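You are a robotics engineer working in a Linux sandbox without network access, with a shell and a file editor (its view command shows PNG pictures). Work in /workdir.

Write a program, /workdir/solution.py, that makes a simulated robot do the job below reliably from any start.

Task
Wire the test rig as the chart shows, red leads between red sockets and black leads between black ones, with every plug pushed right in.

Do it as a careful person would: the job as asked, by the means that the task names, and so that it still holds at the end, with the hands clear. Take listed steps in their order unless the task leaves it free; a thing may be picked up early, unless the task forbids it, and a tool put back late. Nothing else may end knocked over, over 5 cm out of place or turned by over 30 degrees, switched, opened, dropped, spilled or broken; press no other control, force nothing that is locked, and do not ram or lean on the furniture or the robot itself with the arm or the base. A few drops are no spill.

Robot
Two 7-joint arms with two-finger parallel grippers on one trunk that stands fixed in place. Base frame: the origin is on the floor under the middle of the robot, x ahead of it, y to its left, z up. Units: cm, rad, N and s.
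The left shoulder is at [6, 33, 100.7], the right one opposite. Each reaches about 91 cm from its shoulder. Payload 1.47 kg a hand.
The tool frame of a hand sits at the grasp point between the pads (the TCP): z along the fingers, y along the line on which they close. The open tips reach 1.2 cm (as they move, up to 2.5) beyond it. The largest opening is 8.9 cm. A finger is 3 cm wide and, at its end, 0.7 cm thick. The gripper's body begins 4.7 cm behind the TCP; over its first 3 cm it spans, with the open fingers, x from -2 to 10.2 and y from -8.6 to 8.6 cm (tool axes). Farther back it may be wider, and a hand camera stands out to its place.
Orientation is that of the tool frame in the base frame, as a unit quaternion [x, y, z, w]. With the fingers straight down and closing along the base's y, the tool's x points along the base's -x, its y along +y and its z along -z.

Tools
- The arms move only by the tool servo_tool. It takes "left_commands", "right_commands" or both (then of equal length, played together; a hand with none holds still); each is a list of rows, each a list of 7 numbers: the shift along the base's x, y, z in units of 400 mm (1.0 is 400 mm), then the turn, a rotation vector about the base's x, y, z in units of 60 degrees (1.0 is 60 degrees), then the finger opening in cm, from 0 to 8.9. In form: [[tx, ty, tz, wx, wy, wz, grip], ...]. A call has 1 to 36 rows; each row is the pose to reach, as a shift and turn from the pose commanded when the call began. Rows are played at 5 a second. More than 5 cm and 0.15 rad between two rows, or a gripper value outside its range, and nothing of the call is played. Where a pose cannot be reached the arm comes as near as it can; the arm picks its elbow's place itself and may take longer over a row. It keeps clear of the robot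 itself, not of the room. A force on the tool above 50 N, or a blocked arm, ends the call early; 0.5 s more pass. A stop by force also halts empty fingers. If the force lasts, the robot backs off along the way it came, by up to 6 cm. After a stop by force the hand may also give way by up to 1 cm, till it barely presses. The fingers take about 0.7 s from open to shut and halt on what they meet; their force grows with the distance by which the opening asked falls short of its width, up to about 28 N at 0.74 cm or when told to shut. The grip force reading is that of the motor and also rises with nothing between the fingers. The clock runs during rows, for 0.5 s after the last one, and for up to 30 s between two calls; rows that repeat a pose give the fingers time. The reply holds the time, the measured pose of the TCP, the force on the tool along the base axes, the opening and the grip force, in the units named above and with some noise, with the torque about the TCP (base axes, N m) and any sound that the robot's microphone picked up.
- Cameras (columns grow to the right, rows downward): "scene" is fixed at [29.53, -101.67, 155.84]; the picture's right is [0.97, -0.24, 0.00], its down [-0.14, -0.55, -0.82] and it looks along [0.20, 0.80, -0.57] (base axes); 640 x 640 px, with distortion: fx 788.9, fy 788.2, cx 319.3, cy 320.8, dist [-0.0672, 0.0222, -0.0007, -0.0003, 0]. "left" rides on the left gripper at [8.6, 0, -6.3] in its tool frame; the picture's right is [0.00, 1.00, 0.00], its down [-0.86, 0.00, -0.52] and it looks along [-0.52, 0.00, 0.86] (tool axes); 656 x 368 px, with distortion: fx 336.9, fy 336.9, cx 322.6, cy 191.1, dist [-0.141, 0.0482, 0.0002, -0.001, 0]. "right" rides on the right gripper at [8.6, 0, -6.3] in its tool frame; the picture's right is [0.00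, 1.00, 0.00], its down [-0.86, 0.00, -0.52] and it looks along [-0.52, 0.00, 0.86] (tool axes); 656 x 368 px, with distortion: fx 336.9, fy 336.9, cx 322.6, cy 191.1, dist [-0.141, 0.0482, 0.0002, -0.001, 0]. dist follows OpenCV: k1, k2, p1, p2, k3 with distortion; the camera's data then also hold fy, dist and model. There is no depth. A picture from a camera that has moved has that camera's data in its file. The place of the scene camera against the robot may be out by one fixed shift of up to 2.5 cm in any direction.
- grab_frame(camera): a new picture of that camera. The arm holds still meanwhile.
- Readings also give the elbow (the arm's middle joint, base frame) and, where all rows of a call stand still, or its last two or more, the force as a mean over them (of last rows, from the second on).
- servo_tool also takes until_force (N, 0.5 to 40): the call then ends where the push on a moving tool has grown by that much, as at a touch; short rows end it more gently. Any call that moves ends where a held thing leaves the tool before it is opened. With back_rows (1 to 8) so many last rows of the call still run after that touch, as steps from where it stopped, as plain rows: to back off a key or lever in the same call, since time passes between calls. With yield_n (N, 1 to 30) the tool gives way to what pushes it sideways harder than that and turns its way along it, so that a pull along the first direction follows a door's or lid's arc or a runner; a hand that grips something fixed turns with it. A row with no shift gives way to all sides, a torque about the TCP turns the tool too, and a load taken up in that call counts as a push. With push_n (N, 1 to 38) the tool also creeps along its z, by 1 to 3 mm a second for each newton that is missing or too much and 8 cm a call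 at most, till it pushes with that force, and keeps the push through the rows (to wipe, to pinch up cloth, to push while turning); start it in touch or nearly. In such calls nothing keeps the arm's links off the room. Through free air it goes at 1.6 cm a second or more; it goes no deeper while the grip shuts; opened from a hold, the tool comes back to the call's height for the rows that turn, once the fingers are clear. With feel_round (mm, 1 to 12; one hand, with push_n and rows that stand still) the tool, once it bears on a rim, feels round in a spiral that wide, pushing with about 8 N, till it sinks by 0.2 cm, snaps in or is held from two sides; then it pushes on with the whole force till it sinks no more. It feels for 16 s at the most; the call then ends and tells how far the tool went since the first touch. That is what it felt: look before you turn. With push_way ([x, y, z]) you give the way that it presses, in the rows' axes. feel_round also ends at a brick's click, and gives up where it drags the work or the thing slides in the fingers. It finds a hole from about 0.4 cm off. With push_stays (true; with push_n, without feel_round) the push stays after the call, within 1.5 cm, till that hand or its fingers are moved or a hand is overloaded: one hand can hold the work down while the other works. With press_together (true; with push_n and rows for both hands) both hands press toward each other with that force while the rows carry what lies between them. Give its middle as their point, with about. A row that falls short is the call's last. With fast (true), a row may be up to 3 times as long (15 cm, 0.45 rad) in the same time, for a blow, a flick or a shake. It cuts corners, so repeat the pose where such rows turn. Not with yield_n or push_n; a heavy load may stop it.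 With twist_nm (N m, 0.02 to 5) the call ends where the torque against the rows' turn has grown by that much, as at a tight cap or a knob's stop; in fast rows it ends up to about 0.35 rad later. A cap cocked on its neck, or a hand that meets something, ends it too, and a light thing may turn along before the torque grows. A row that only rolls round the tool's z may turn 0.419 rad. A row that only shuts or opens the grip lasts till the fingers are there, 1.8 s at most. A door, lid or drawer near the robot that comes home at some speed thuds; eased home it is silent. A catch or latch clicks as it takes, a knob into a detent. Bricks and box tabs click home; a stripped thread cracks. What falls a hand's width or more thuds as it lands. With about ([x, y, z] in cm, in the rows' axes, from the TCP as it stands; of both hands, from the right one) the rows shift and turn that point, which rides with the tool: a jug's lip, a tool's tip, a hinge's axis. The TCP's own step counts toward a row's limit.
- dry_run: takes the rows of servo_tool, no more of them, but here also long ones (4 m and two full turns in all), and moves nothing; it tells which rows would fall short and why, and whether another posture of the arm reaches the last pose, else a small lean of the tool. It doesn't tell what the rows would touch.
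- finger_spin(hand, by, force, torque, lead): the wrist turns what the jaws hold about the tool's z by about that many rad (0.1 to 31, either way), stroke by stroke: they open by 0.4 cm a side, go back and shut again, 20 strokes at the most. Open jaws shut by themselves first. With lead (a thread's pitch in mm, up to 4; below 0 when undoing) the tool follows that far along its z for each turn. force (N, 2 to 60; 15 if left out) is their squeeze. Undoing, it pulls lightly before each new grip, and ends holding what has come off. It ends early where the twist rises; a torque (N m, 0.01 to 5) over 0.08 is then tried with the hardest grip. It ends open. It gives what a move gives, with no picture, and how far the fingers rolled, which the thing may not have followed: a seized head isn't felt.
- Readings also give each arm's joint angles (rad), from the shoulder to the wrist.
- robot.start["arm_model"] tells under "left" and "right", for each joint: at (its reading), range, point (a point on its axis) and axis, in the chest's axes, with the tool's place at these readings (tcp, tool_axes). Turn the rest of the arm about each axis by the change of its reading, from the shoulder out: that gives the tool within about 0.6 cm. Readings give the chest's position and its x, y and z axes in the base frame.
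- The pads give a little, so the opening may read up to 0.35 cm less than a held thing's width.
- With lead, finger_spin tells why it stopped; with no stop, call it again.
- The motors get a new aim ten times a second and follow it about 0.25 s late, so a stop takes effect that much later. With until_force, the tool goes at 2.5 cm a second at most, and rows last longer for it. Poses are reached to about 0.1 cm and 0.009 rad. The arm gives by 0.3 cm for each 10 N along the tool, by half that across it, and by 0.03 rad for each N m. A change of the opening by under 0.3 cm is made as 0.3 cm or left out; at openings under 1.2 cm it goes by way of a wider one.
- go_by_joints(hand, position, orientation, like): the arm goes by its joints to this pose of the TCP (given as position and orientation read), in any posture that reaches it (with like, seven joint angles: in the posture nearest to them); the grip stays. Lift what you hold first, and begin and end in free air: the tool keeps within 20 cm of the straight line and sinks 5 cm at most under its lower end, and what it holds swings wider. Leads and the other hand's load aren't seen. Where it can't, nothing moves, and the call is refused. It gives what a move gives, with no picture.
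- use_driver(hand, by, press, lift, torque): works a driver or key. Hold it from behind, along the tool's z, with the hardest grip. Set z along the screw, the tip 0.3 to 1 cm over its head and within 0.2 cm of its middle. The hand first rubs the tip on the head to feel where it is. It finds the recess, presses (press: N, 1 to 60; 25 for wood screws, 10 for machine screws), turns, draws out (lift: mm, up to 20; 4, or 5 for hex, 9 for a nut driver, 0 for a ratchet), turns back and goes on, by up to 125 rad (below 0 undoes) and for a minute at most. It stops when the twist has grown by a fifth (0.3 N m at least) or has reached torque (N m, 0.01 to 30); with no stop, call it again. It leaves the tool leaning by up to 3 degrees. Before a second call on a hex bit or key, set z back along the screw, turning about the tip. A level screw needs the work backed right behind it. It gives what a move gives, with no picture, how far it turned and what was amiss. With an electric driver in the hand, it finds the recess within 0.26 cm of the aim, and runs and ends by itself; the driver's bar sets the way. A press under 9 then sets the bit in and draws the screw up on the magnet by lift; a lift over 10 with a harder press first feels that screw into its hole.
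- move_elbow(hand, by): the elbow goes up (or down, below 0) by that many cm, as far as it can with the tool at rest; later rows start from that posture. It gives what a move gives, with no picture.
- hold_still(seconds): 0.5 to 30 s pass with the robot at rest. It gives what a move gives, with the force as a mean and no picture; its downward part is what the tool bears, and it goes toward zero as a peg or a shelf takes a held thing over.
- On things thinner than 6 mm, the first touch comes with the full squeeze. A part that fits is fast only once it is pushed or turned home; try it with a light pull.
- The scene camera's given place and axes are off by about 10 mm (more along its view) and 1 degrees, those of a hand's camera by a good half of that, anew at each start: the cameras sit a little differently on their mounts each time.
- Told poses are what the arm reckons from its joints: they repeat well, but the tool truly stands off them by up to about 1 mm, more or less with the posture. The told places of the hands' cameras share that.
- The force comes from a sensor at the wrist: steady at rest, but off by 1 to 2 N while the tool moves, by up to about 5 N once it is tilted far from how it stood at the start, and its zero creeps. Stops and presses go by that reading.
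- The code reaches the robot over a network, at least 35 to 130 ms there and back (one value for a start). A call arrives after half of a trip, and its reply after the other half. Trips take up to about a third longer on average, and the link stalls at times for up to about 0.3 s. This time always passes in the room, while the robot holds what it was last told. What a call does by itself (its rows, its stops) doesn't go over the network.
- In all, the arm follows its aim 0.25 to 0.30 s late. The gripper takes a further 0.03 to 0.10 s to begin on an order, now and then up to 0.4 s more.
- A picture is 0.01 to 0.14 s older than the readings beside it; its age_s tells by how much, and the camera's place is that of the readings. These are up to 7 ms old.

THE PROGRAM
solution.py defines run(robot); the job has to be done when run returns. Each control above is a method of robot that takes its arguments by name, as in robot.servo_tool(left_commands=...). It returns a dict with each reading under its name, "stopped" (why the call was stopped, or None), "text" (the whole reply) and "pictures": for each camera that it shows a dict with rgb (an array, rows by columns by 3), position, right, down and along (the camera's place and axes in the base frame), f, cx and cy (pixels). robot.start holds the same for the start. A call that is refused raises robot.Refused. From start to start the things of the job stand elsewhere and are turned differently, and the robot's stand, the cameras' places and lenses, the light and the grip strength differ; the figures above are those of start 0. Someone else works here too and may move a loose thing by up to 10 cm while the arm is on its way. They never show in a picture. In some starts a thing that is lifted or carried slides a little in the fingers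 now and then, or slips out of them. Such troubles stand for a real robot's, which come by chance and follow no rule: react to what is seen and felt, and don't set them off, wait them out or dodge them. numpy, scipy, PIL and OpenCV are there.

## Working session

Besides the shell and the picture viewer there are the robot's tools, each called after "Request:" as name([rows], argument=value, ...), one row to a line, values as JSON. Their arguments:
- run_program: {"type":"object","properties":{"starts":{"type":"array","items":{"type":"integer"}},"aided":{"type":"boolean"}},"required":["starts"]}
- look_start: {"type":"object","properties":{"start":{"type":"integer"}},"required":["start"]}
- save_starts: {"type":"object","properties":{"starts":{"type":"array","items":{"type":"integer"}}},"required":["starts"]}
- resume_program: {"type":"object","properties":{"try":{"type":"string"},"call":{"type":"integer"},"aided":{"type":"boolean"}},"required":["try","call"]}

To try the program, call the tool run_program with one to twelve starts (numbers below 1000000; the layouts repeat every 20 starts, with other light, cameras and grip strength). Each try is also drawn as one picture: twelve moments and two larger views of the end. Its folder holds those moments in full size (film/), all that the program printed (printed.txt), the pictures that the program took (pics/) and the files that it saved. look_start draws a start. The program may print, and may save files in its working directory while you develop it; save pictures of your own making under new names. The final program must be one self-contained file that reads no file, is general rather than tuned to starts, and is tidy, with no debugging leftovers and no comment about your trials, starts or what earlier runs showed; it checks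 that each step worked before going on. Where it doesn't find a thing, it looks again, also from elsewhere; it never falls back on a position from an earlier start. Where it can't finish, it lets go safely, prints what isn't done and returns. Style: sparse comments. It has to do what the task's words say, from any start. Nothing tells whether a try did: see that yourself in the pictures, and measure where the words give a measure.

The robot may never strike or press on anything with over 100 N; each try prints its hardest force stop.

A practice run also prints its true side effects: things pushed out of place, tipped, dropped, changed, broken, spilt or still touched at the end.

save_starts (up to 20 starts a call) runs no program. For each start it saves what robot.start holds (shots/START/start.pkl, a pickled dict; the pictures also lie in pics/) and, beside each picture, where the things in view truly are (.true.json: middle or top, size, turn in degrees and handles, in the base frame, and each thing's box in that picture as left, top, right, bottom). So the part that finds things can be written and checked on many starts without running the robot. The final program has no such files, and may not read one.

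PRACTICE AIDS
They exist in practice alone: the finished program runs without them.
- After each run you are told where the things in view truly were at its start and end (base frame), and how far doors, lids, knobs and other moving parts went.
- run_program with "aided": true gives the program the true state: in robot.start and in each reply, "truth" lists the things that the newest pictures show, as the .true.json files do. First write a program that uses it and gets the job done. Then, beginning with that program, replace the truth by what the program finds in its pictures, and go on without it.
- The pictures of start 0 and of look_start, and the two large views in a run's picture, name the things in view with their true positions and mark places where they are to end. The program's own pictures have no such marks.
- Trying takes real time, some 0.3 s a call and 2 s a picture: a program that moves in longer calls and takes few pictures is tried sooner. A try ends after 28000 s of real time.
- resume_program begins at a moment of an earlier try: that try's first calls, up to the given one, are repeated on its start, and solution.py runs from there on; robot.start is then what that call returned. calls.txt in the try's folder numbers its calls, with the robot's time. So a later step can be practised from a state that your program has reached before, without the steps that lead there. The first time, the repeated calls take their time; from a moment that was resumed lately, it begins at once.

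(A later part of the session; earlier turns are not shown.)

```bash
cd /workdir; wc -l src/*.py dev/*; cat dev/build.sh; cat src/10_geometry.py src/20_kinematics.py src/30_camera.py
```

```text
    88 src/10_geometry.py
   100 src/20_kinematics.py
    85 src/30_camera.py
   100 src/40_sockets.py
   166 src/50_world.py
   202 src/55_leads.py
   146 src/57_pairing.py
   175 src/60_arm.py
   198 src/70_plan.py
   403 src/80_job.py
    40 dev/base.py
     2 dev/build.sh
    76 dev/devwrap.py
    25 dev/e1.py
     4 dev/e2.py
    81 dev/e3.py
    14 dev/e4.py
    34 dev/geo.py
    41 dev/kin.py
    45 dev/off.py
    17 dev/sheet.py
    19 dev/t_held.py
    30 dev/t_pair.py
  2091 total
#!/bin/sh
cd /workdir; cat src/*.py dev/devwrap.py > solution.py; python3 -m py_compile solution.py && echo built
import itertools
from collections import namedtuple

import cv2
import numpy as np
from scipy import ndimage
from scipy.optimize import least_squares
from scipy.spatial import cKDTree
from scipy.spatial.transform import Rotation

HANDS = ("left", "right")
COLOURS = ("red", "black")
PORTS = ("OUT", "IN", "LOW", "HIGH", "WOOFER", "TWEETER")
CHART = (("OUT", "IN"), ("LOW", "WOOFER"), ("HIGH", "TWEETER"))
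PARTNER = {**dict(CHART), **{b: a for a, b in CHART}}

BARREL_R, BARREL_L, PIN_R, PIN_L, SLEEVE_L = 0.65, 2.8, 0.2, 1.6, 1.1
SOCKET_R, PAIR_GAP = 0.9, 3.4
FINGER_TIP, FINGER_HALF, WIDE, RELEASE = 2.52, 1.5, 8.9, 1.9

UP = np.array([0.0, 0.0, 1.0])
CAMERA_PLACE = np.array([8.6, 0.0, -6.3])
CAMERA_AXES = np.array([[0.0, -0.8557, -0.5175], [1.0, 0.0, 0.0], [0.0, -0.5175, 0.8557]])


# ---------------------------------------------------------------- geometry

def norm(v):
    return np.linalg.norm(v, axis=-1)


def unit(v):
    v = np.asarray(v, float)
    return v / np.maximum(norm(v), 1e-9)[..., None]


def heading(yaw):
    return np.array([np.cos(yaw), np.sin(yaw), 0.0])


def turn(rotvec):
    return Rotation.from_rotvec(rotvec).as_matrix()


def turn_between(R0, R1):
    """The rotation vector that takes R0 to R1."""
    M = R1 @ np.swapaxes(R0, -1, -2)
    sine = 0.5 * np.stack([M[..., 2, 1] - M[..., 1, 2], M[..., 0, 2] - M[..., 2, 0], M[..., 1, 0] - M[..., 0, 1]], -1)
    angle = np.arctan2(norm(sine), 0.5 * (np.trace(M, axis1=-2, axis2=-1) - 1))
    if np.any(angle > 3.1):
        return Rotation.from_matrix(M).as_rotvec()
    return sine / np.sinc(angle / np.pi)[..., None]


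def frame(z, x):
    z = unit(z)
    x = unit(x - z * np.dot(x, z))
    return np.column_stack([x, np.cross(z, x), z])


def across(axis):
    """Two unit vectors square to each axis."""
    helper = np.where(np.abs(axis[..., 2:]) < 0.9, UP, np.array([1.0, 0.0, 0.0]))
    u = unit(np.cross(axis, helper))
    return u, np.cross(axis, u)


def box_distance(points, low, high):
    d = np.maximum(np.asarray(low) - points, points - np.asarray(high))
    return norm(np.maximum(d, 0)) + np.minimum(d.max(-1), 0)


def segment_distance(points, a, b):
    t = np.clip((points - a) @ (b - a) / max(np.dot(b - a, b - a), 1e-9), 0, 1)
    return norm(points - a - t[..., None] * (b - a))


def interpolate(poses, step=3.0, turn_step=0.1):
    """Evenly spaced poses along a chain of (position, rotation), without the first."""
    out = []
    for (p0, R0), (p1, R1) in zip(poses[:-1], poses[1:]):
        w = turn_between(R0, R1)
        n = int(max(1, np.ceil(norm(p1 - p0) / step), np.ceil(norm(w) / turn_step)))
        f = np.arange(1, n + 1)[:, None] / n
        out += zip(p0 + f * (p1 - p0), turn(f * w) @ R0)
    return out


# ---------------------------------------------------------------- arm model

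# Spheres (x, y, z, radius) that wrap the hand, in the tool frame; a finger's y counts from its pad.
BODY_BALLS = np.array(
    [[0, 0, -15, 4.2], [0, 1.6, -11, 3.4], [0, -1.6, -11, 3.4], [8.8, 0, -7.5, 2.0], [5.6, 0, -10.2, 0.9]]
    + [[0.3, y, -7, 2.5] for y in (-2.5, 0, 2.5)] + [[x, y, -5.5, 0.9] for x in (-1.3, 1.8) for y in (-4, 4)]
    + [[-4.2, y, z, 1.4] for y in (-0.6, 0.6) for z in (-8.7, -10.5)])
FINGER_BALLS = np.array(
    [[0, 4.1, -4.2, 0.9], [0, 3.5, -5.6, 0.9], [0, 0.7, -0.4, 0.7], [0, 0.7, 1.1, 0.7]]
    + [[x, y, z, 0.75] for x in (-0.6, 0.6) for y, z in ((3.0, -3.3), (2.0, -2.6), (1.05, -1.8))]
    + [[x, 0.35, z, 0.35] for x in (-1.15, 1.15) for z in (-0.7, 0.75, FINGER_TIP - 0.35)])
ARM_RADII = np.array([6.5, 6.5, 5.5, 5.5, 5.5, 5.0, 5.0, 5.0, 4.8, 4.4, 4.4, 4.4, 4.4, 4.4])
LINKS = len(ARM_RADII)


def hand_balls(opening):
    finger = FINGER_BALLS + [0, opening / 2, 0, 0]
    return np.r_[BODY_BALLS, finger, finger * [1, -1, 1, 1]]


BALL_RADII = np.r_[ARM_RADII, hand_balls(0)[:, 3]]


class Kinematics:
    def __init__(self, model, chest):
        self.at = np.array(model["at"])
        self.low, self.high = np.array(model["range"]).T
        self.points = np.array(model["point"]) + chest
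        self.axes = unit(model["axis"])
        self.tcp = np.array(model["tcp"]) + chest
        self.tool = frame(np.array(model["tool_axes"][2]), np.array(model["tool_axes"][0]))
        self.skew = np.array([np.cross(np.eye(3), a) for a in self.axes])
        self.shoulder = self.points[0]
        self.sense = np.sign(self.axes[0, 2])

    def forward(self, Q):
        Q = np.atleast_2d(Q) - self.at
        R, t = np.tile(np.eye(3), (len(Q), 1, 1)), np.zeros((len(Q), 3))
        points, axes = np.empty((len(Q), 7, 3)), np.empty((len(Q), 7, 3))
        for i, K in enumerate(self.skew):
            points[:, i], axes[:, i] = R @ self.points[i] + t, R @ self.axes[i]
            angle = Q[:, i, None, None]
            R = R @ (np.eye(3) + np.sin(angle) * K + (1 - np.cos(angle)) * (K @ K))
            t = points[:, i] - R @ self.points[i]
        return R @ self.tcp + t, R @ self.tool, points, axes

    def step(self, Q, p, R, damping=1e-5):
        """The least joint motion toward a pose, as the controller makes it, and the pose error."""
        p0, R0, points, axes = self.forward(Q)
        J = np.concatenate([np.cross(axes, p0[:, None] - points) / 50, axes], 2)
        error = np.c_[(p - p0) / 50, turn_between(R0, R)]
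        normal = np.swapaxes(J, 1, 2) @ J + damping * np.eye(6)
        return (J @ np.linalg.solve(normal, error[..., None]))[..., 0], norm(error)

    def solve(self, seeds, p, R, margin=0.2):
        """Postures that reach the pose, one from each seed, and which of them succeeded."""
        Q = np.array(seeds, float)
        for i in range(45):
            dq, error = self.step(Q, p, R, 1e-2 if i < 12 else 1e-4)
            dq *= np.minimum(1, 0.4 / np.maximum(np.abs(dq).max(1), 1e-9))[:, None]
            Q = np.clip(Q + dq, self.low + margin, self.high - margin)
        return Q, error < 1e-3

    def follow(self, Q, positions, rotations):
        """Joint paths for tool paths, indexed by step and then by candidate."""
        path, ok = [], np.ones(len(Q), bool)
        for p, R in zip(positions, rotations):
            before = Q
            for _ in range(3):
                dq, error = self.step(Q, p, R)
                Q = Q + np.clip(dq, -0.3, 0.3)
            ok &= (error < 5e-3) & (np.abs(Q - before).max(1) < 0.4)
            path.append(Q)
        return np.array(path), ok

    def margin(self, Q):
        """Room to the joint limits and to a stretched elbow."""
        return np.minimum(np.minimum(Q - self.low, self.high - Q).min(-1), Q[..., 3] - 0.6)

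    def seeds(self, p):
        yaw = np.arctan2(p[1] - self.shoulder[1], p[0] - self.shoulder[0])
        wrists = [(0, 0.8, 0), (0, 0.8, 2), (0, 0.8, -2), (0, -0.8, 0), (2, 1, -2), (-2, 1, 2)]
        mirror = np.array([self.sense, 1, self.sense, 1, self.sense, 1, self.sense])
        return mirror * np.array([[yaw + swing, lean, -0.8 * swing, 2.0, *wrist] for wrist in wrists
                                  for swing, lean in ((0, 0.3), (0.7, 0.7), (-0.7, 0.7), (1.3, 0.5), (-1.3, 0.5))])

    def balls(self, Q, opening):
        """Centres of the spheres (BALL_RADII) that wrap the arm and the hand."""
        p, R, points, axes = self.forward(Q)
        upper, elbow, wrist = points[:, 2], points[:, 3], points[:, 4]
        fore, neck = axes[:, 4] * self.sense, p - 24.7 * R[:, :, 2]
        arm = [0.5 * (upper + self.shoulder), 0.8 * upper + 0.2 * self.shoulder,
               elbow + 7.5 * axes[:, 3], elbow - 3 * axes[:, 3],
               wrist - 28 * fore + 5 * axes[:, 3], wrist - 26 * fore, wrist - 20 * fore, wrist - 14 * fore,
               wrist - 7 * fore, wrist, wrist + 4 * axes[:, 5], wrist - 4 * axes[:, 5],
               neck, neck + 5 * R[:, :, 2]]
        hand = p[:, None] + hand_balls(opening)[:, :3] @ np.swapaxes(R, 1, 2)
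        return np.concatenate([np.stack(arm, 1), hand], 1)


# ---------------------------------------------------------------- pictures

class View:
    """One picture. `mount` is the camera's correction (shift, turn), shared by all its pictures."""

    def __init__(self, picture, mount, hand, opening):
        self.rgb = np.ascontiguousarray(picture["rgb"])
        self.told_p = np.array(picture["position"], float)
        self.told_R = frame(np.array(picture["along"], float), np.array(picture["right"], float))
        self.focal = np.array([picture["f"], picture.get("fy", picture["f"])], float)
        self.centre = np.array([picture["cx"], picture["cy"]], float)
        self.dist = np.array(picture.get("dist", np.zeros(5)), float)
        self.mount, self.hand = mount, hand
        self.place(mount)
        self.free = 1 - self.finger_mask(opening).astype(np.float32)

    def finger_mask(self, opening):
        mask = np.zeros(self.rgb.shape[:2], np.uint8)
        tip = FINGER_TIP - 1.3 * (opening / WIDE) ** 3
        sections = ((tip + 0.15, 0.8), (tip - 0.6, 1.4), (tip - 5, 1.9))
        for side in (-1, 1):
            corners = np.array([[x, side * (opening / 2 + y), z] for x in (-1.65, 0, 1.65)
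                                for z, thick in sections for y in (-0.15, thick)])
            uv = self.project((corners - CAMERA_PLACE) @ CAMERA_AXES @ self.told_R.T + self.told_p)[0]
            cv2.fillConvexPoly(mask, cv2.convexHull(uv[uv[:, 0] > -900].astype(np.int32)), 1)
        return mask

    def place(self, mount):
        self.p = self.told_p + self.told_R @ mount[:3]
        self.R = self.told_R @ turn(mount[3:])

    def project(self, points):
        """Pixels and depths; points out of the lens's field land far outside the picture."""
        c = (points - self.p) @ self.R
        depth = np.maximum(c[..., 2], 1e-3)
        x, y = c[..., 0] / depth, c[..., 1] / depth
        r2 = x * x + y * y
        k1, k2, p1, p2, k3 = self.dist
        gain = 1 + r2 * (k1 + r2 * (k2 + r2 * k3))
        uv = np.stack([x * gain + 2 * p1 * x * y + p2 * (r2 + 2 * x * x),
                       y * gain + p1 * (r2 + 2 * y * y) + 2 * p2 * x * y], -1) * self.focal + self.centre
        return np.where((r2 < 2.5)[..., None], uv, -999.0), depth

    def rays(self, uv):
        K = np.array([[self.focal[0], 0, self.centre[0]], [0, self.focal[1], self.centre[1]], [0, 0, 1]])
        xy = cv2.undistortPointsIter(np.asarray(uv, float).reshape(-1, 1, 2), K, self.dist, None, None,
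                                     (cv2.TERM_CRITERIA_COUNT, 20, 0)).reshape(-1, 2)
        return unit(np.c_[xy, np.ones(len(xy))] @ self.R.T)

    def at_height(self, uv, z):
        rays = self.rays(uv)
        return self.p + rays * ((z - self.p[2]) / rays[:, 2:])

    def inside(self, uv, border=2):
        h, w = self.rgb.shape[:2]
        return (uv > border).all(-1) & (uv[..., 0] < w - 1 - border) & (uv[..., 1] < h - 1 - border)

    def sample(self, image, points):
        return lookup(image, self.project(points)[0])


def lookup(image, uv):
    """Bilinear samples of an image; zero outside it."""
    flat = uv.reshape(-1, 2).astype(np.float32)
    width = 1024
    padded = np.zeros((-(-max(len(flat), 1) // width) * width, 2), np.float32)
    padded[:len(flat)] = flat
    out = cv2.remap(image, padded.reshape(-1, width, 2), None, cv2.INTER_LINEAR)
    return out.reshape((-1,) + image.shape[2:])[:len(flat)].reshape(uv.shape[:-1] + image.shape[2:])


def level_grid(x0, x1, y0, y1, z, cell):
    x, y = np.meshgrid(np.arange(x0, x1, cell), np.arange(y0, y1, cell), indexing="ij")
    return np.stack([x, y, np.full(x.shape, float(z))], -1)


def triangulate(origins, rays):
    M = np.eye(3) - rays[:, :, None] * rays[:, None, :]
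    return np.linalg.solve(M.sum(0) + 1e-9 * np.eye(3), (M @ origins[..., None]).sum(0)[:, 0])


def redness(rgb):
    return (rgb[..., 0] - np.maximum(rgb[..., 1], rgb[..., 2])) / (rgb[..., 0] + rgb[..., 1] + 12)
```

```bash
cd /workdir; cat src/40_sockets.py src/50_world.py
```

```text
# ---------------------------------------------------------------- sockets

def fit_disc(view, guess, least=0.6):
    """The pixel at the middle of a socket's disc near `guess`, from its rim; None if unclear."""
    angles = np.linspace(0, 2 * np.pi, 48, endpoint=False)
    spokes = np.c_[np.cos(angles), np.sin(angles), 0 * angles]
    radii = np.arange(0.5, 1.42, 0.02)
    green = np.ascontiguousarray(view.rgb[..., 1]).astype(np.float32)
    centre = np.array(guess, float)
    for _ in range(3):
        uv = view.project(centre + spokes[:, None] * radii[:, None])[0]
        profile = lookup(green, uv)
        slope = ndimage.gaussian_filter1d(profile, 3, axis=1, order=1, mode="nearest")
        peak = slope.argmax(1)
        weight = np.maximum(slope - 0.5 * slope.max(1, keepdims=True), 0)
        weight *= np.abs(np.arange(len(radii)) - peak[:, None]) < 8
        rim = (weight * radii).sum(1) / (weight.sum(1) + 1e-6)
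        rows = np.arange(len(angles))
        inner, outer = profile[rows, np.maximum(peak - 9, 0)], profile[rows, np.minimum(peak + 9, len(radii) - 1)]
        good = view.inside(uv).all(1) & (outer > 1.35 * inner + 6) & (peak > 2) & (peak < len(radii) - 3)
        if good.mean() < least:
            return None
        xy = spokes[good, :2] * rim[good, None]
        fit = least_squares(lambda c: norm(xy - c[:2]) - c[2], [0, 0, SOCKET_R], loss="cauchy", f_scale=0.02)
        centre[:2] += fit.x[:2]
    if (np.abs(fit.fun) < 0.05).sum() < least * len(angles) or abs(fit.x[2] / SOCKET_R - 1) > 0.22:
        return None
    return view.project(centre)[0]


def find_pairs(view, z):
    """Pixels of (red, black) socket pairs, for box tops near height z."""
    cell = 0.12
    grid = level_grid(view.p[0] - 30, view.p[0] + 50, view.p[1] - 45, view.p[1] + 45, z, cell)
    flat = view.sample(view.rgb, grid).astype(np.float32)
    r = np.hypot(*np.mgrid[-11:12, -11:12]) * cell
    pattern = np.clip((r - SOCKET_R) / 0.2 + 0.5, 0, 1).astype(np.float32)
    match = np.pad(cv2.matchTemplate(np.ascontiguousarray(flat[..., 1]), pattern, cv2.TM_CCOEFF_NORMED), 11)
    found = {colour: [] for colour in COLOURS}
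    for i, j in np.argwhere((match > 0.7) & (match == ndimage.maximum_filter(match, 11))):
        patch = flat[i - 11:i + 12, j - 11:j + 12]
        if patch[..., 1].std() < 6:
            continue
        pixel = fit_disc(view, grid[i, j], 0.75)
        if pixel is not None:
            tint = redness(patch[(r > 0.5) & (r < 0.75)].mean(0)) - redness(patch[r > 1.1].mean(0))
            found["red" if tint > 0.17 else "black"].append((pixel, view.at_height(pixel, z)[0]))
    return [np.array([red[0], black[0]]) for red in found["red"] for black in found["black"]
            if abs(norm(red[1] - black[1]) / PAIR_GAP - 1) < 0.2 and unit(red[1] - black[1])[1] > 0.8]


def match_pairs(views, z):
    """Socket pairs seen in at least two views, as (places, sightings), from left to right."""
    groups = []
    for view in views:
        if not hasattr(view, "pairs"):
            view.pairs = find_pairs(view, z)
        for pixels in view.pairs:
            middle = view.at_height(pixels, z).mean(0)
            group = next((g for g in groups if norm(g[0] - middle) < 4.2), None)
            if group is None:
                groups.append((middle, [(view, pixels)]))
            else:
                group[1].append((view, pixels))
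    pairs = []
    for _, seen in groups:
        origins = np.array([view.p for view, _ in seen])
        if norm(origins - origins[0]).max() > 6:
            rays = np.array([view.rays(pixels) for view, pixels in seen])
            places = np.array([triangulate(origins, rays[:, k]) for k in range(2)])
            if abs(places[:, 2].mean() - z) < 5 and abs(norm((places[0] - places[1])[:2]) - PAIR_GAP) < 0.45:
                pairs.append((places, seen))
    return sorted(pairs, key=lambda pair: -pair[0][0, 1])


def adjust(sockets, sightings, mounts):
    """Refine the sockets' places and the hand cameras' mounts together, in place."""
    keys = list(sockets)
    views = list({id(view): view for view, _, _ in sightings}.values())
    seen = [[(keys.index(key), pixel) for v, key, pixel in sightings if v is view] for view in views]
    seen = [(np.array([k for k, _ in s]), np.array([pixel for _, pixel in s])) for s in seen]
    spread = np.tile([0.4, 0.4, 0.5, 0.01, 0.01, 0.01], 2)
    known = np.array([sockets[key] for key in keys])

    def residuals(x):
        places = x[12:].reshape(-1, 3)
        out = [x[:12] / spread * 0.03, (places - known).ravel() * 0.01, (places[::2, 2] - places[1::2, 2])]
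        for view, (index, pixels) in zip(views, seen):
            view.place(x[:6] if view.hand == "left" else x[6:12])
            uv, depth = view.project(places[index])
            out.append(((uv - pixels) * depth[:, None] / view.focal).ravel())
        return np.concatenate(out)

    fit = least_squares(residuals, np.r_[mounts["left"], mounts["right"], known.ravel()],
                        loss="soft_l1", f_scale=0.08, x_scale="jac", max_nfev=40)
    mounts["left"][:], mounts["right"][:] = fit.x[:6], fit.x[6:12]
    sockets.update(zip(keys, fit.x[12:].reshape(-1, 3)))
    return float(np.sqrt(np.mean(residuals(fit.x)[12 + known.size:] ** 2)))


# ---------------------------------------------------------------- the rig and the room

# Each unit: its ports, its top's extent about them (back, front, left, right) and its height.
UNITS = ((PORTS[:1], (10.6, 3.4, 14.3, 5.5), 6.3),
         (PORTS[1:4], (8.6, 3.4, 13.3, 13.5), 5.8),
         (PORTS[4:], (13.6, 3.4, 13.3, 14.6), 7.8))
NOMINAL_BENCH = 74.0


class Unit:
    """One box of the rig. Its frame lies in its top, amid its sockets."""
    CELL, MARGIN = 0.15, 80

    def __init__(self, ports, extent, height, sockets):
        keys = list(itertools.product(ports, COLOURS))
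        places = np.array([sockets[key] for key in keys])
        back, front, left, right = extent
        self.low, self.high = np.array([-front, -right, -height]), np.array([back, left, 0.0])
        side = places[0] - places[-1]
        self.put(places.mean(0), np.arctan2(-side[0], side[1]))
        self.local = dict(zip(keys, (places - self.middle) @ self.axes * [1, 1, 0]))
        self.pattern = None

    def put(self, middle, yaw):
        self.middle, self.yaw, self.axes = middle, yaw, turn(yaw * UP)

    def sockets(self):
        return {key: self.middle + self.axes @ place for key, place in self.local.items()}

    def top_view(self, views):
        """The fine detail in the plane of the top, seen from straight above."""
        rim = self.CELL * self.MARGIN
        grid = level_grid(self.low[0] - rim, self.high[0] + rim, self.low[1] - rim, self.high[1] + rim, 0, self.CELL)
        points = self.middle + grid @ self.axes.T
        total, weight = np.zeros((2,) + grid.shape[:2], np.float32)
        for view in views:
            seen = (view.sample(view.free, points) > 0.99).astype(np.float32)
            level = np.log(view.sample(view.rgb[..., 1].astype(np.float32), points) + 20)
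            around = cv2.GaussianBlur(level * seen, (0, 0), 4) / (cv2.GaussianBlur(seen, (0, 0), 4) + 1e-4)
            seen *= (30 / np.maximum(norm(points - view.p), 20)) ** 4
            total += seen * np.clip(cv2.GaussianBlur(level, (0, 0), 0.7) - around, -0.4, 0.4)
            weight += seen
        return total / (weight + 0.05)

    def learn(self, views):
        self.pattern = self.top_view(views)[self.MARGIN:-self.MARGIN, self.MARGIN:-self.MARGIN].copy()

    def track(self, views):
        """Find the top's print again; True if the unit has moved."""
        image, m = self.top_view(views), self.MARGIN
        image += np.random.default_rng(0).normal(0, 0.01, image.shape).astype(np.float32)
        pivot = tuple(float(m - self.low[k] / self.CELL) for k in (1, 0))

        def match(angle):
            turned = cv2.warpAffine(image, cv2.getRotationMatrix2D(pivot, -np.degrees(angle), 1), image.shape[::-1])
            return cv2.matchTemplate(turned, self.pattern, cv2.TM_CCOEFF_NORMED)

        angle = max(np.arange(-0.54, 0.55, 0.03), key=lambda a: match(a).max())
        angle = max(angle + np.arange(-0.024, 0.025, 0.006), key=lambda a: match(a).max())
        scores, here = match(angle), match(0)[m - 1:m + 2, m - 1:m + 2].max()
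        shift = np.r_[np.array(np.unravel_index(scores.argmax(), scores.shape)) - m, 0] * self.CELL
        dev("track", self, scores.max(), here, shift, angle)
        if scores.max() < max(0.4, 1.35 * here):
            return False
        self.put(self.middle + turn((self.yaw + angle) * UP) @ shift, self.yaw + angle)
        return True


class World:
    def __init__(self):
        self.bench, self.wall, self.row = NOMINAL_BENCH, 200.0, 55.0
        self.chart_x, self.front = 200.0, 0.0
        self.units, self.sockets, self.filled = [], {}, set()
        self.arches = np.zeros((0, 3))

    def set_rig(self, sockets, views):
        self.units = [Unit(*shape, sockets) for shape in UNITS]
        for box in self.units:
            box.learn(views)
            self.sockets.update(box.sockets())
        self.bench = float(np.mean([box.middle[2] + box.low[2] for box in self.units]))
        self.row = self.units[1].middle[0]
        self.chart_x, self.front = self.row + 12, self.row - 21

    def track(self, views):
        moved = [box for box in self.units if box.track(views)]
        for box in moved:
            self.sockets.update(box.sockets())
        return moved

    def unit_of(self, key):
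        return next(box for box in self.units if key in box.local)

    @property
    def plugged(self):
        return [self.sockets[key] for key in sorted(self.filled)]

    def rig_distance(self, points):
        d = np.full(points.shape[:-1], 99.0)
        for box in self.units:
            d = np.minimum(d, box_distance((points - box.middle) @ box.axes, box.low, box.high))
        return d

    def distance(self, points):
        """To everything fixed but the bench top."""
        x, y, z = points[..., 0], points[..., 1], points[..., 2]
        chart = np.maximum(0.9 * (self.chart_x - x) + 0.4 * (z - self.bench), z - self.bench - 32)
        mast = np.hypot(x + 9, y) - 4
        d = np.minimum(np.minimum(self.wall - y, mast), np.minimum(chart, self.rig_distance(points)))
        for place in self.plugged:
            d = np.minimum(d, segment_distance(points, place, place + 4 * UP) - BARREL_R)
        return d

    def cord_distance(self, points):
        """To the cords that stand up from the sockets."""
        rising = [place + z * UP for place in self.plugged for z in (4, 7)]
        if not rising:
            return np.full(points.shape[:-1], 20.0)
        return np.minimum(cKDTree(np.r_[self.arches, rising]).query(points, distance_upper_bound=20)[0], 20)

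    def dark_sides(self, view):
        """The pixels that show the black sides of the amplifier and the crossover."""
        mask = np.zeros(view.rgb.shape[:2], np.uint8)
        steps = np.linspace(0, 1, 12)[:, None]
        for box in self.units[:2]:
            (x0, y0, z0), (x1, y1, _) = box.low, box.high
            rim = box.middle + np.array([[x0, y0, 0], [x0, y1, 0], [x1, y1, 0], [x1, y0, 0]]) @ box.axes.T
            for a, b in zip(rim, np.roll(rim, -1, 0)):
                if np.dot(np.cross(UP, b - a), view.p - a) > -3:
                    top = a + steps * (b - a)
                    uv = view.project(np.array([top, top + z0 * UP]))[0]
                    for i in range(len(steps) - 1):
                        quad = np.r_[uv[0, i:i + 2], uv[1, i:i + 2][::-1]]
                        if quad.min() > -900:
                            cv2.fillPoly(mask, [quad.round().astype(np.int32)], 1)
        return mask

    def hidden(self, eye, points):
        """Whether a unit stands between the eye and each point."""
        out = np.zeros(points.shape[:-1], bool)
        for box in self.units:
            o, d = (eye - box.middle) @ box.axes, (points - eye) @ box.axes
            d = np.where(np.abs(d) < 1e-6, 1e-6, d)
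            t0, t1 = (box.low - o) / d, (box.high - 0.25 - o) / d
            enter = np.minimum(t0, t1).max(-1)
            out |= (enter < np.maximum(t0, t1).min(-1)) & (enter > 0) & (enter < 1)
        return out


def find_wall(views, world):
    """Where the bench's wood gives way to the wall at its left end."""
    out = world.sockets["OUT", "red"]
    cell, start = 0.25, out[1] + 8
    grid = level_grid(out[0] - 21, out[0] - 7, start, start + 24, world.bench, cell)
    edges = []
    for view in views:
        seen = view.sample(view.free, grid) > 0.99
        rgb = view.sample(view.rgb, grid).astype(float) + 8
        warmth = np.ma.median(np.ma.array(np.log(rgb[..., 0] / rgb[..., 2]), mask=~seen), 0).filled(0)
        steps = [(np.median(warmth[i - 10:i]) - np.median(warmth[i:i + 10]) + warmth[i - 1] - warmth[i + 1])
                 * (seen[:, i - 10:i + 10].mean(0).min() > 0.4) for i in range(10, len(warmth) - 10)]
        if max(steps) > 0.15:
            edges.append(start + cell * (10 + int(np.argmax(steps))))
    return float(np.median(edges)) if edges else None
```

```bash
cd /workdir; cat src/55_leads.py src/57_pairing.py
```

```text
# ---------------------------------------------------------------- plugs and leads

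LEAD_LENGTH = (36.0, 43.5)


class Plug:
    def __init__(self, colour, centre, axis, score=1.0):
        self.colour, self.centre, self.axis, self.score = colour, centre, axis, score
        self.port, self.mate, self.surety, self.cord = None, None, 0.0, None

    @property
    def tail(self):
        return self.centre - self.axis * (BARREL_L / 2 + SLEEVE_L)

    @property
    def tip(self):
        return self.centre + self.axis * (BARREL_L / 2 + PIN_L)


def disc(radius):
    size = 2 * int(round(radius)) + 1
    return cv2.getStructuringElement(cv2.MORPH_ELLIPSE, (size, size))


def add_maps(view, world):
    """How red, black and golden each pixel is, and where each colour could be told at all."""
    if hasattr(view, "cord_map"):
        return
    rgb = cv2.GaussianBlur(view.rgb.astype(np.float32), (0, 0), 0.7)
    scale = view.scale = view.focal[0] * abs(view.R[2, 2]) ** 0.5 / (view.p[2] - world.bench - 1)
    tint = redness(rgb)
    red = np.clip((tint - np.clip(np.median(tint), 0, 0.12) - 0.08) / 0.24, 0, 1)
    level = np.log(rgb.max(-1) + 10)
    around = cv2.morphologyEx(cv2.GaussianBlur(level, (0, 0), 1), cv2.MORPH_CLOSE, disc(1.5 * scale))
    not_red = 1 - np.clip(2 * red, 0, 1)
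    black = np.clip((around - level - 0.15) / 0.6, 0, 1) * not_red
    matt = cv2.morphologyEx(level, cv2.MORPH_OPEN, disc(max(1, 0.17 * scale)))
    solid = np.clip((around - matt - 0.2) / 0.45, 0, 1) * not_red
    yellow = (rgb[..., 1] - rgb[..., 2]) / (rgb[..., 1] + rgb[..., 2] + 16)
    gold = np.clip((yellow - cv2.morphologyEx(yellow, cv2.MORPH_OPEN, disc(0.6 * scale)) - 0.03) / 0.12, 0, 1)
    lit = np.clip((around - np.percentile(around, 60) + 1.15) / 0.3, 0, 1).astype(np.float32)
    lit = cv2.erode(lit, disc(0.15 * scale))
    view.cord_map = {"red": cv2.GaussianBlur(red, (0, 0), 0.09 * scale),
                     "black": cv2.GaussianBlur(black, (0, 0), 0.09 * scale)}
    view.plug_map = {"red": cv2.GaussianBlur(np.clip(1.3 * red, 0, 1), (0, 0), 0.07 * scale),
                     "black": cv2.GaussianBlur(solid, (0, 0), 0.07 * scale)}
    view.thick_map = {c: cv2.GaussianBlur(view.plug_map[c], (0, 0), 0.45 * scale) for c in COLOURS}
    view.gold_map = cv2.GaussianBlur(gold * not_red, (0, 0), 0.08 * scale)
    clear = 1 - cv2.dilate(world.dark_sides(view), disc(0.2 * scale)).astype(np.float32)
    view.open_map = {"red": view.free, "black": view.free * clear * np.maximum(lit, np.clip(2 * black, 0, 1))}


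def visibility(view, world, colour, points):
    return view.sample(view.open_map[colour], points) * ~world.hidden(view.p, points)


def plug_fit(view, colour, centres, axes, band):
    """How well plugs at these poses explain the picture, about 1 at best."""
    ray = unit(centres - view.p)
    slant = np.abs((ray * axes).sum(-1, keepdims=True))
    side = unit(np.cross(ray, axes))
    along = np.cross(side, ray)
    upright = np.sqrt(1 - np.minimum(slant, 1) ** 2)
    half = BARREL_L / 2 * upright
    end = half + 0.75 * BARREL_R * slant
    one = np.ones_like(half)

    def mean(image, u, w):
        return view.sample(image, centres[:, None] + u[..., None] * along[:, None]
                           + (w * one)[..., None] * side[:, None]).mean(1)

    image = view.plug_map[colour]
    flank_u, flank_w = half * np.repeat([-0.85, -0.4, 0, 0.4, 0.85], 2), np.tile([-1, 1], 5)
    flanks = mean(image, flank_u, flank_w * (BARREL_R - band)) - mean(image, flank_u, flank_w * (BARREL_R + band))
    nose_w, back_w = np.array([-0.4, 0.4]), np.array([-0.5, 0.5])
    nose = mean(image, np.tile(end - band, 2), nose_w) - mean(image, np.tile(end + band, 2), nose_w * 1.15)
    back = mean(image, np.tile(band - end, 2), back_w) - mean(image, np.tile(-end - band, 2), back_w * 1.2)
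    sleeve = mean(image, -half - upright * np.array([0.5, 1.0, 1.5]), np.zeros(3))
    pin_u = half + upright * np.array([0.5, 0.8, 1.1, 1.4])
    pin = mean(view.gold_map, pin_u, np.zeros(4)) - 0.4 * mean(image, pin_u, np.zeros(4))
    return 0.45 * flanks + 0.15 * nose + 0.1 * back + 0.12 * sleeve + 0.25 * pin


def fit_plug(views, world, colour, centre, axis=None, reach=0.5):
    """The plug that best explains the views near a place; None if too few of them see it."""
    ring = centre + np.r_[np.zeros((1, 3)), 1.2 * np.eye(3)[:2], -1.2 * np.eye(3)[:2]]
    weights = np.array([visibility(view, world, colour, ring).mean() ** 2 * view.scale ** 0.5 for view in views])
    order = [i for i in np.argsort(-weights)[:5] if weights[i] > 0.3 * views[i].scale ** 0.5]
    if len(order) < 2:
        return None
    random = np.random.default_rng(1)

    def score(C, A, band):
        fits = np.array([plug_fit(views[i], colour, C, A, band) for i in order])
        sunk = np.maximum(world.bench + 0.5 - C[:, 2] + 1.2 * np.abs(A[:, 2]), 0)
        return weights[order] @ fits / weights[order].sum() - 0.3 * sunk - 0.02 * np.abs(A[:, 2])

    count = 700
    C = centre + random.normal(size=(count, 3)) * reach * [0.6, 0.6, 0.5]
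    A = unit(random.normal(size=(count, 3)) * [1, 1, 0.6] if axis is None
             else axis + 0.25 * random.normal(size=(count, 3)))
    for spread, band in ((0.3, 0.3), (0.22, 0.28), (0.16, 0.25), (0.12, 0.22), (0.08, 0.2), (0.05, 0.2), (0.035, 0.2)):
        best = np.argsort(-score(C, A, band))[:24 if spread > 0.1 else 10]
        pick = np.r_[best, random.choice(best, 240)]
        noise = random.normal(size=(2, len(pick), 3)) * (np.arange(len(pick)) >= len(best))[:, None]
        C, A = C[pick] + spread * noise[0], unit(A[pick] + 0.7 * spread * noise[1])
    scores = score(C, A, 0.2)
    best = np.argsort(-scores)[:20]
    best = best[A[best] @ A[best[0]] > 0.9]
    return Plug(colour, C[best].mean(0), unit(A[best].mean(0)), float(scores.max()))


def find_plugs(views, world, colour):
    """Loose plugs of one colour, the clearest first."""
    row = np.array(list(world.sockets.values()))
    heights = world.bench + np.arange(0.6, 13, 0.3)
    seeds = []
    for view in views:
        thick = view.thick_map[colour] * view.open_map[colour]
        peaks = np.argwhere((thick > 0.52) & (thick == ndimage.maximum_filter(thick, int(1.5 * view.scale))))
        if not len(peaks):
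            continue
        rays = view.rays(peaks[:, ::-1])
        rays = rays[rays[:, 2] < -0.4]
        points = view.p + rays[:, None] * ((heights - view.p[2]) / rays[:, 2:])[..., None]
        others = [v for v in views if v is not view]
        seen = np.array([visibility(v, world, colour, points) for v in others])
        value = np.array([v.sample(v.thick_map[colour], points) for v in others])
        agree = (seen * value).sum(0) / (seen.sum(0) + 0.25) - 0.004 * (heights - world.bench)
        x, y, gap = points[..., 0], points[..., 1], world.rig_distance(points)
        agree[(gap < 0.35) | ((gap > 9) & (heights > world.bench + 4)) | (y > world.wall - 1)
              | (y < row[:, 1].min() - 16) | (x > world.chart_x - 2) | (x < world.front - 7)] = 0
        seeds += [(agree[i].max(), points[i, agree[i].argmax()]) for i in range(len(points))]
    tried, plugs = [], []
    for strength, place in sorted(seeds, key=lambda seed: -seed[0]):
        near_socket = (norm((row - place)[:, :2]) < 1.1) & (place[2] - row[:, 2] < 0.5)
        seated = any(segment_distance(place, s, s + 3.5 * UP) < 1.3 for s in world.plugged)
        if strength < 0.42 or near_socket.any() or seated or any(norm(place - p) < 1.1 for p in tried):
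            continue
        tried.append(place)
        plug = fit_plug(views, world, colour, place)
        if plug and plug.score > 0.5 and not any(norm(plug.centre - s - 1.4 * UP) < 1.3 for s in world.plugged):
            plugs.append(plug)
    kept = []
    for plug in sorted(plugs, key=lambda p: -p.score):
        if all(segment_distance(plug.centre, k.tail, k.tip) > 1.05 for k in kept):
            kept.append(plug)
    return kept


def trace(views, world, start, ends, width=160):
    """Follow the cord from a plug. Returns the best (score, path) to each end reached, and the best open path."""
    step, colour = 0.8, start.colour
    cone = np.array([(0, 0)] + [(a, b + a * 9) for a in (0.11, 0.25, 0.45, 0.8)
                                for b in np.arange(8) * np.pi / 4])
    bend, spin = cone.T
    paths, heads, totals = start.tail[None, None], -start.axis[None], np.zeros(1)
    arrivals, open_best = {}, (-np.inf, None)
    for n in range(1, int(LEAD_LENGTH[1] / step) + 1):
        u, v = across(heads)
        ways = (heads[:, None] * np.cos(bend)[:, None] + np.sin(bend)[:, None]
                * (u[:, None] * np.cos(spin)[:, None] + v[:, None] * np.sin(spin)[:, None]))
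        points = paths[:, -1, None] + step * ways
        seen = np.array([visibility(view, world, colour, points) for view in views])
        value = np.array([view.sample(view.cord_map[colour], points) for view in views])
        gain = ((seen * value).sum(0) + 0.1) / (seen.sum(0) + 0.3) - 0.45
        buried = np.maximum(0.12 - np.minimum(points[..., 2] - world.bench + 3 * (points[..., 0] < world.front),
                                              world.rig_distance(points)), 0)
        # A cord turns in a tight hairpin over a seated plug.
        stiffness = np.full((len(paths), 1), 1.6)
        for place in world.plugged:
            stiffness[norm(paths[:, -1] - place - 6.5 * UP) < 3.5] = 0.5
        score = totals[:, None] + gain - stiffness * bend ** 2 - 2 * buried - 0.5 * (points[..., 2] > world.bench + 19)
        order = np.argsort(-score.ravel())[:8 * width]
        parent, child = np.divmod(order, len(cone))
        points, ways, score = points[parent, child], ways[parent, child], score[parent, child]
        if n > 4:
            earlier = paths[parent, :-3]
            gaps = norm(earlier - points[:, None])
            nearest = gaps.argmin(1)
            tangent = unit(paths[parent, nearest + 1] - paths[parent, nearest])
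            score = score - 0.9 * (gaps.min(1) < 0.55) * (np.abs((tangent * ways).sum(1)) > 0.85)
        order = np.argsort(-score)
        cells = np.c_[np.round(points[order] / [0.25, 0.25, 0.35]), np.round(ways[order] * 2.5)]
        order = order[np.sort(np.unique(cells, axis=0, return_index=True)[1])]
        # No one place may fill the beam, or a fork's other branch is lost.
        zone = np.unique(np.round(points[order] / 2.0), axis=0, return_inverse=True)[1].ravel()
        rank = np.array([np.cumsum(zone == z) * (zone == z) for z in range(zone.max() + 1)]).sum(0)
        order = order[rank <= 28][:width]
        paths = np.concatenate([paths[parent[order]], points[order, None]], 1)
        heads, totals = ways[order], score[order]
        if totals[0] > open_best[0]:
            open_best = (totals[0], paths[0])
        if n * step >= LEAD_LENGTH[0]:
            for end in ends:
                miss = norm(paths[:, -1] - end.tail)
                fit = np.where((miss < 1.1) & (heads @ end.axis > 0.5), totals / n - 0.02 * miss, -np.inf)
                if fit.max() > arrivals.get(end, (-np.inf,))[0]:
                    arrivals[end] = (float(fit.max()), paths[fit.argmax()])
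    return arrivals, open_best[1]


def support(views, world, colour, path):
    """The share of a cord's path that the views bear out, of what they can see of it."""
    seen = np.array([visibility(view, world, colour, path) for view in views])
    value = np.array([view.sample(view.cord_map[colour], path) for view in views])
    clear = seen.sum(0) > 1.5
    return float(np.mean((seen * value).sum(0)[clear] / seen.sum(0)[clear] > 0.3)) if clear.sum() > 3 else 1.0


def best_pairs(ends, weights):
    """The pairing of some of the ends with the greatest total weight."""
    if len(ends) < 2:
        return 0.0, []
    first, rest = ends[0], ends[1:]
    best = best_pairs(rest, weights)
    for other in rest:
        weight = weights.get(frozenset((first, other)), 0)
        if weight > 0:
            total, pairs = best_pairs([end for end in rest if end is not other], weights)
            if total + weight > best[0]:
                best = (total + weight, pairs + [(first, other)])
    return best


class Leads:
    """What is known of the plugs of one colour, and of which two share a cord."""

    def __init__(self, colour, world, sockets):
        self.colour, self.world, self.sockets = colour, world, sockets
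        self.loose, self.seated = [], {}

    def open_ends(self):
        return [plug for port, plug in self.seated.items() if PARTNER[port] not in self.seated]

    def seat(self, plug, port):
        self.loose.remove(plug)
        place = self.sockets[port, self.colour]
        plug.centre, plug.axis, plug.port, plug.cord = place + BARREL_L / 2 * UP, -UP, port, None
        self.seated[port] = plug
        self.world.plugged.append(place)

    def update(self, views):
        found = find_plugs(views, self.world, self.sockets, self.colour)
        found = [plug for plug in found if plug.score > 0.55][:9 - len(self.seated)]
        plugs, fresh = [], []
        for old in self.loose:
            same = [new for new in found if norm(new.centre - old.centre) < 1.2 and new.axis @ old.axis > 0.85]
            sight = sum(visibility(view, self.world, self.colour, np.array([old.tail, old.tip])).min() > 0.9
                        and norm(view.p - old.centre) < 46 for view in views)
            if same:
                found.remove(same[0])
                if sight >= 2 or same[0].score > old.score:
                    old.centre, old.axis, old.score = same[0].centre, same[0].axis, same[0].score
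            if same or sight < 2:
                plugs.append(old)
        fresh = found
        self.loose = sorted(plugs + fresh, key=lambda plug: -plug.score)[:9 - len(self.seated)]
        self.pair(views, fresh)

    def pair(self, views, fresh):
        ends = self.open_ends() + self.loose
        weights, cords = {}, {}
        for a, b in itertools.combinations(ends, 2):
            gap = norm(a.tail - b.tail)
            if gap < LEAD_LENGTH[1] and not (a.port and b.port):
                weight = sum(np.clip((plug.score - 0.65) * 5, -0.6, 0.4) for plug in (a, b))
                weight += 0.8 * (gap < 6.5 and a.axis @ b.axis > 0.8) + 0.5 * (a.mate is b) * min(a.surety, 4)
                weights[frozenset((a, b))] = weight + 0.6 * (b in fresh and a.mate is not None and a.mate not in ends)
        for plug in ends:
            if plug.cord is not None and plug.mate in ends and support(views, self.world, self.colour, plug.cord) > 0.8:
                continue
            if sum(visibility(view, self.world, self.colour, plug.tail[None])[0] for view in views) < 1.5:
                continue
            arrivals, cords[plug] = trace(views, self.world, plug, [end for end in ends if end is not plug])
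            for end, (fit, path) in arrivals.items():
                if fit > 0.12 and frozenset((plug, end)) in weights:
                    weights[frozenset((plug, end))] += 1.5 + 3 * fit
                    cords[plug, end] = path
        total, pairs = best_pairs(ends, weights)
        for plug in ends:
            plug.mate, plug.surety, plug.cord = None, 0.0, cords.get(plug, plug.cord)
        for a, b in pairs:
            a.mate, b.mate = b, a
            a.surety = b.surety = total - best_pairs(ends, {**weights, frozenset((a, b)): 0})[0]
            for one, other in ((a, b), (b, a)):
                if (one, other) in cords:
                    one.cord, other.cord = cords[one, other], cords[one, other][::-1]
        self.loose = [plug for plug in self.loose if plug.mate is not None or plug.score > 0.66]


# ---------------------------------------------------------------- the held plug

def fit_held(view, pose, centre, axis):
    """The held plug's centre and axis in the tool frame, from the edges seen between the fingers.

    Its distance from the camera can't be seen and is kept. Also returns how clear the edges were.
    """
    p, R = pose
    image = np.log(cv2.GaussianBlur(view.rgb.astype(np.float32), (0, 0), 0.6) + 12)
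    eye, side = (view.p - p) @ R, np.array([0.0, 1.0, 0.0])
    tip = centre + axis * (BARREL_L / 2 + PIN_L)
    ray = unit(tip - eye)
    down = np.cross(ray, side)

    def edges(shift, tilt, lateral):
        a = turn(tilt[:, None] * side) @ axis
        c = tip + shift[:, None] * down + lateral[:, None] * side - a * (BARREL_L / 2 + PIN_L)
        near = np.cross(a, side)

        def contrast(along, rims, across_way):
            """Rims are (toward the camera, sideways); across_way is (down, sideways) for each."""
            rims, across_way = np.array(rims), np.array(across_way)
            points = (c + along * a)[:, None] + rims[:, :1] * near[:, None] + rims[:, 1:] * side
            gap = 0.045 * (across_way[:, :1] * down + across_way[:, 1:] * side)
            step = view.sample(image, p + (points + gap) @ R.T) - view.sample(image, p + (points - gap) @ R.T)
            return step.mean(1)

        def arc(radius, angles):
            return ([[radius * np.cos(t), radius * np.sin(t)] for t in angles],
                    [[np.cos(t), 0.85 * np.sin(t)] for t in angles])

        front = contrast(BARREL_L / 2, *arc(BARREL_R, (-0.9, -0.7, -0.5, 0.5, 0.7, 0.9)))
        rear = contrast(-BARREL_L / 2, *arc(BARREL_R, (-0.7, -0.45, -0.2, 0, 0.2, 0.45, 0.7)))
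        pin = contrast(BARREL_L / 2 + PIN_L - 0.1, *arc(PIN_R - 0.03, (-1.5, -0.9, -0.3, 0.3, 0.9, 1.5)))
        clear = np.sqrt(np.maximum(np.c_[front[:, 1:].mean(1), -rear[:, 0], pin[:, 2]], 0))
        return clear.sum(1) - 1.0 * tilt ** 2 - 0.15 * shift ** 2 - 2 * lateral ** 2, c, a, clear

    best = np.zeros(3)
    for spans, counts in (((0.9, 0.36, 0.12), (61, 25, 3)), ((0.05, 0.04, 0.08), (9, 9, 9))):
        grid = np.meshgrid(*[middle + np.linspace(-s, s, n) for middle, s, n in zip(best, spans, counts)])
        grid = np.array([g.ravel() for g in grid])
        score, centres, axes, clear = edges(*grid)
        i = int(score.argmax())
        best = grid[:, i]
    return centres[i], axes[i], clear[i]


def find_hole(view, socket, reach=0.6):
    """The socket's hole, a dark spot in a bright ring, near where it should be; and how clear it is."""
    level = np.log(view.rgb[..., 1].astype(np.float32) + 12)
    grid = level_grid(-reach, reach, -reach, reach, 0, 0.025).reshape(-1, 3) + socket
    spokes = np.array([heading(t) for t in np.arange(12) * np.pi / 6])
    hole, ring, cap = (view.sample(level, grid[:, None] + r * spokes) for r in (0.1, 0.28, 0.48))
    score = np.sort(ring - 0.7 * hole - 0.3 * cap, 1)[:, :9].mean(1)
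    return grid[score.argmax()], float(score.max())
```

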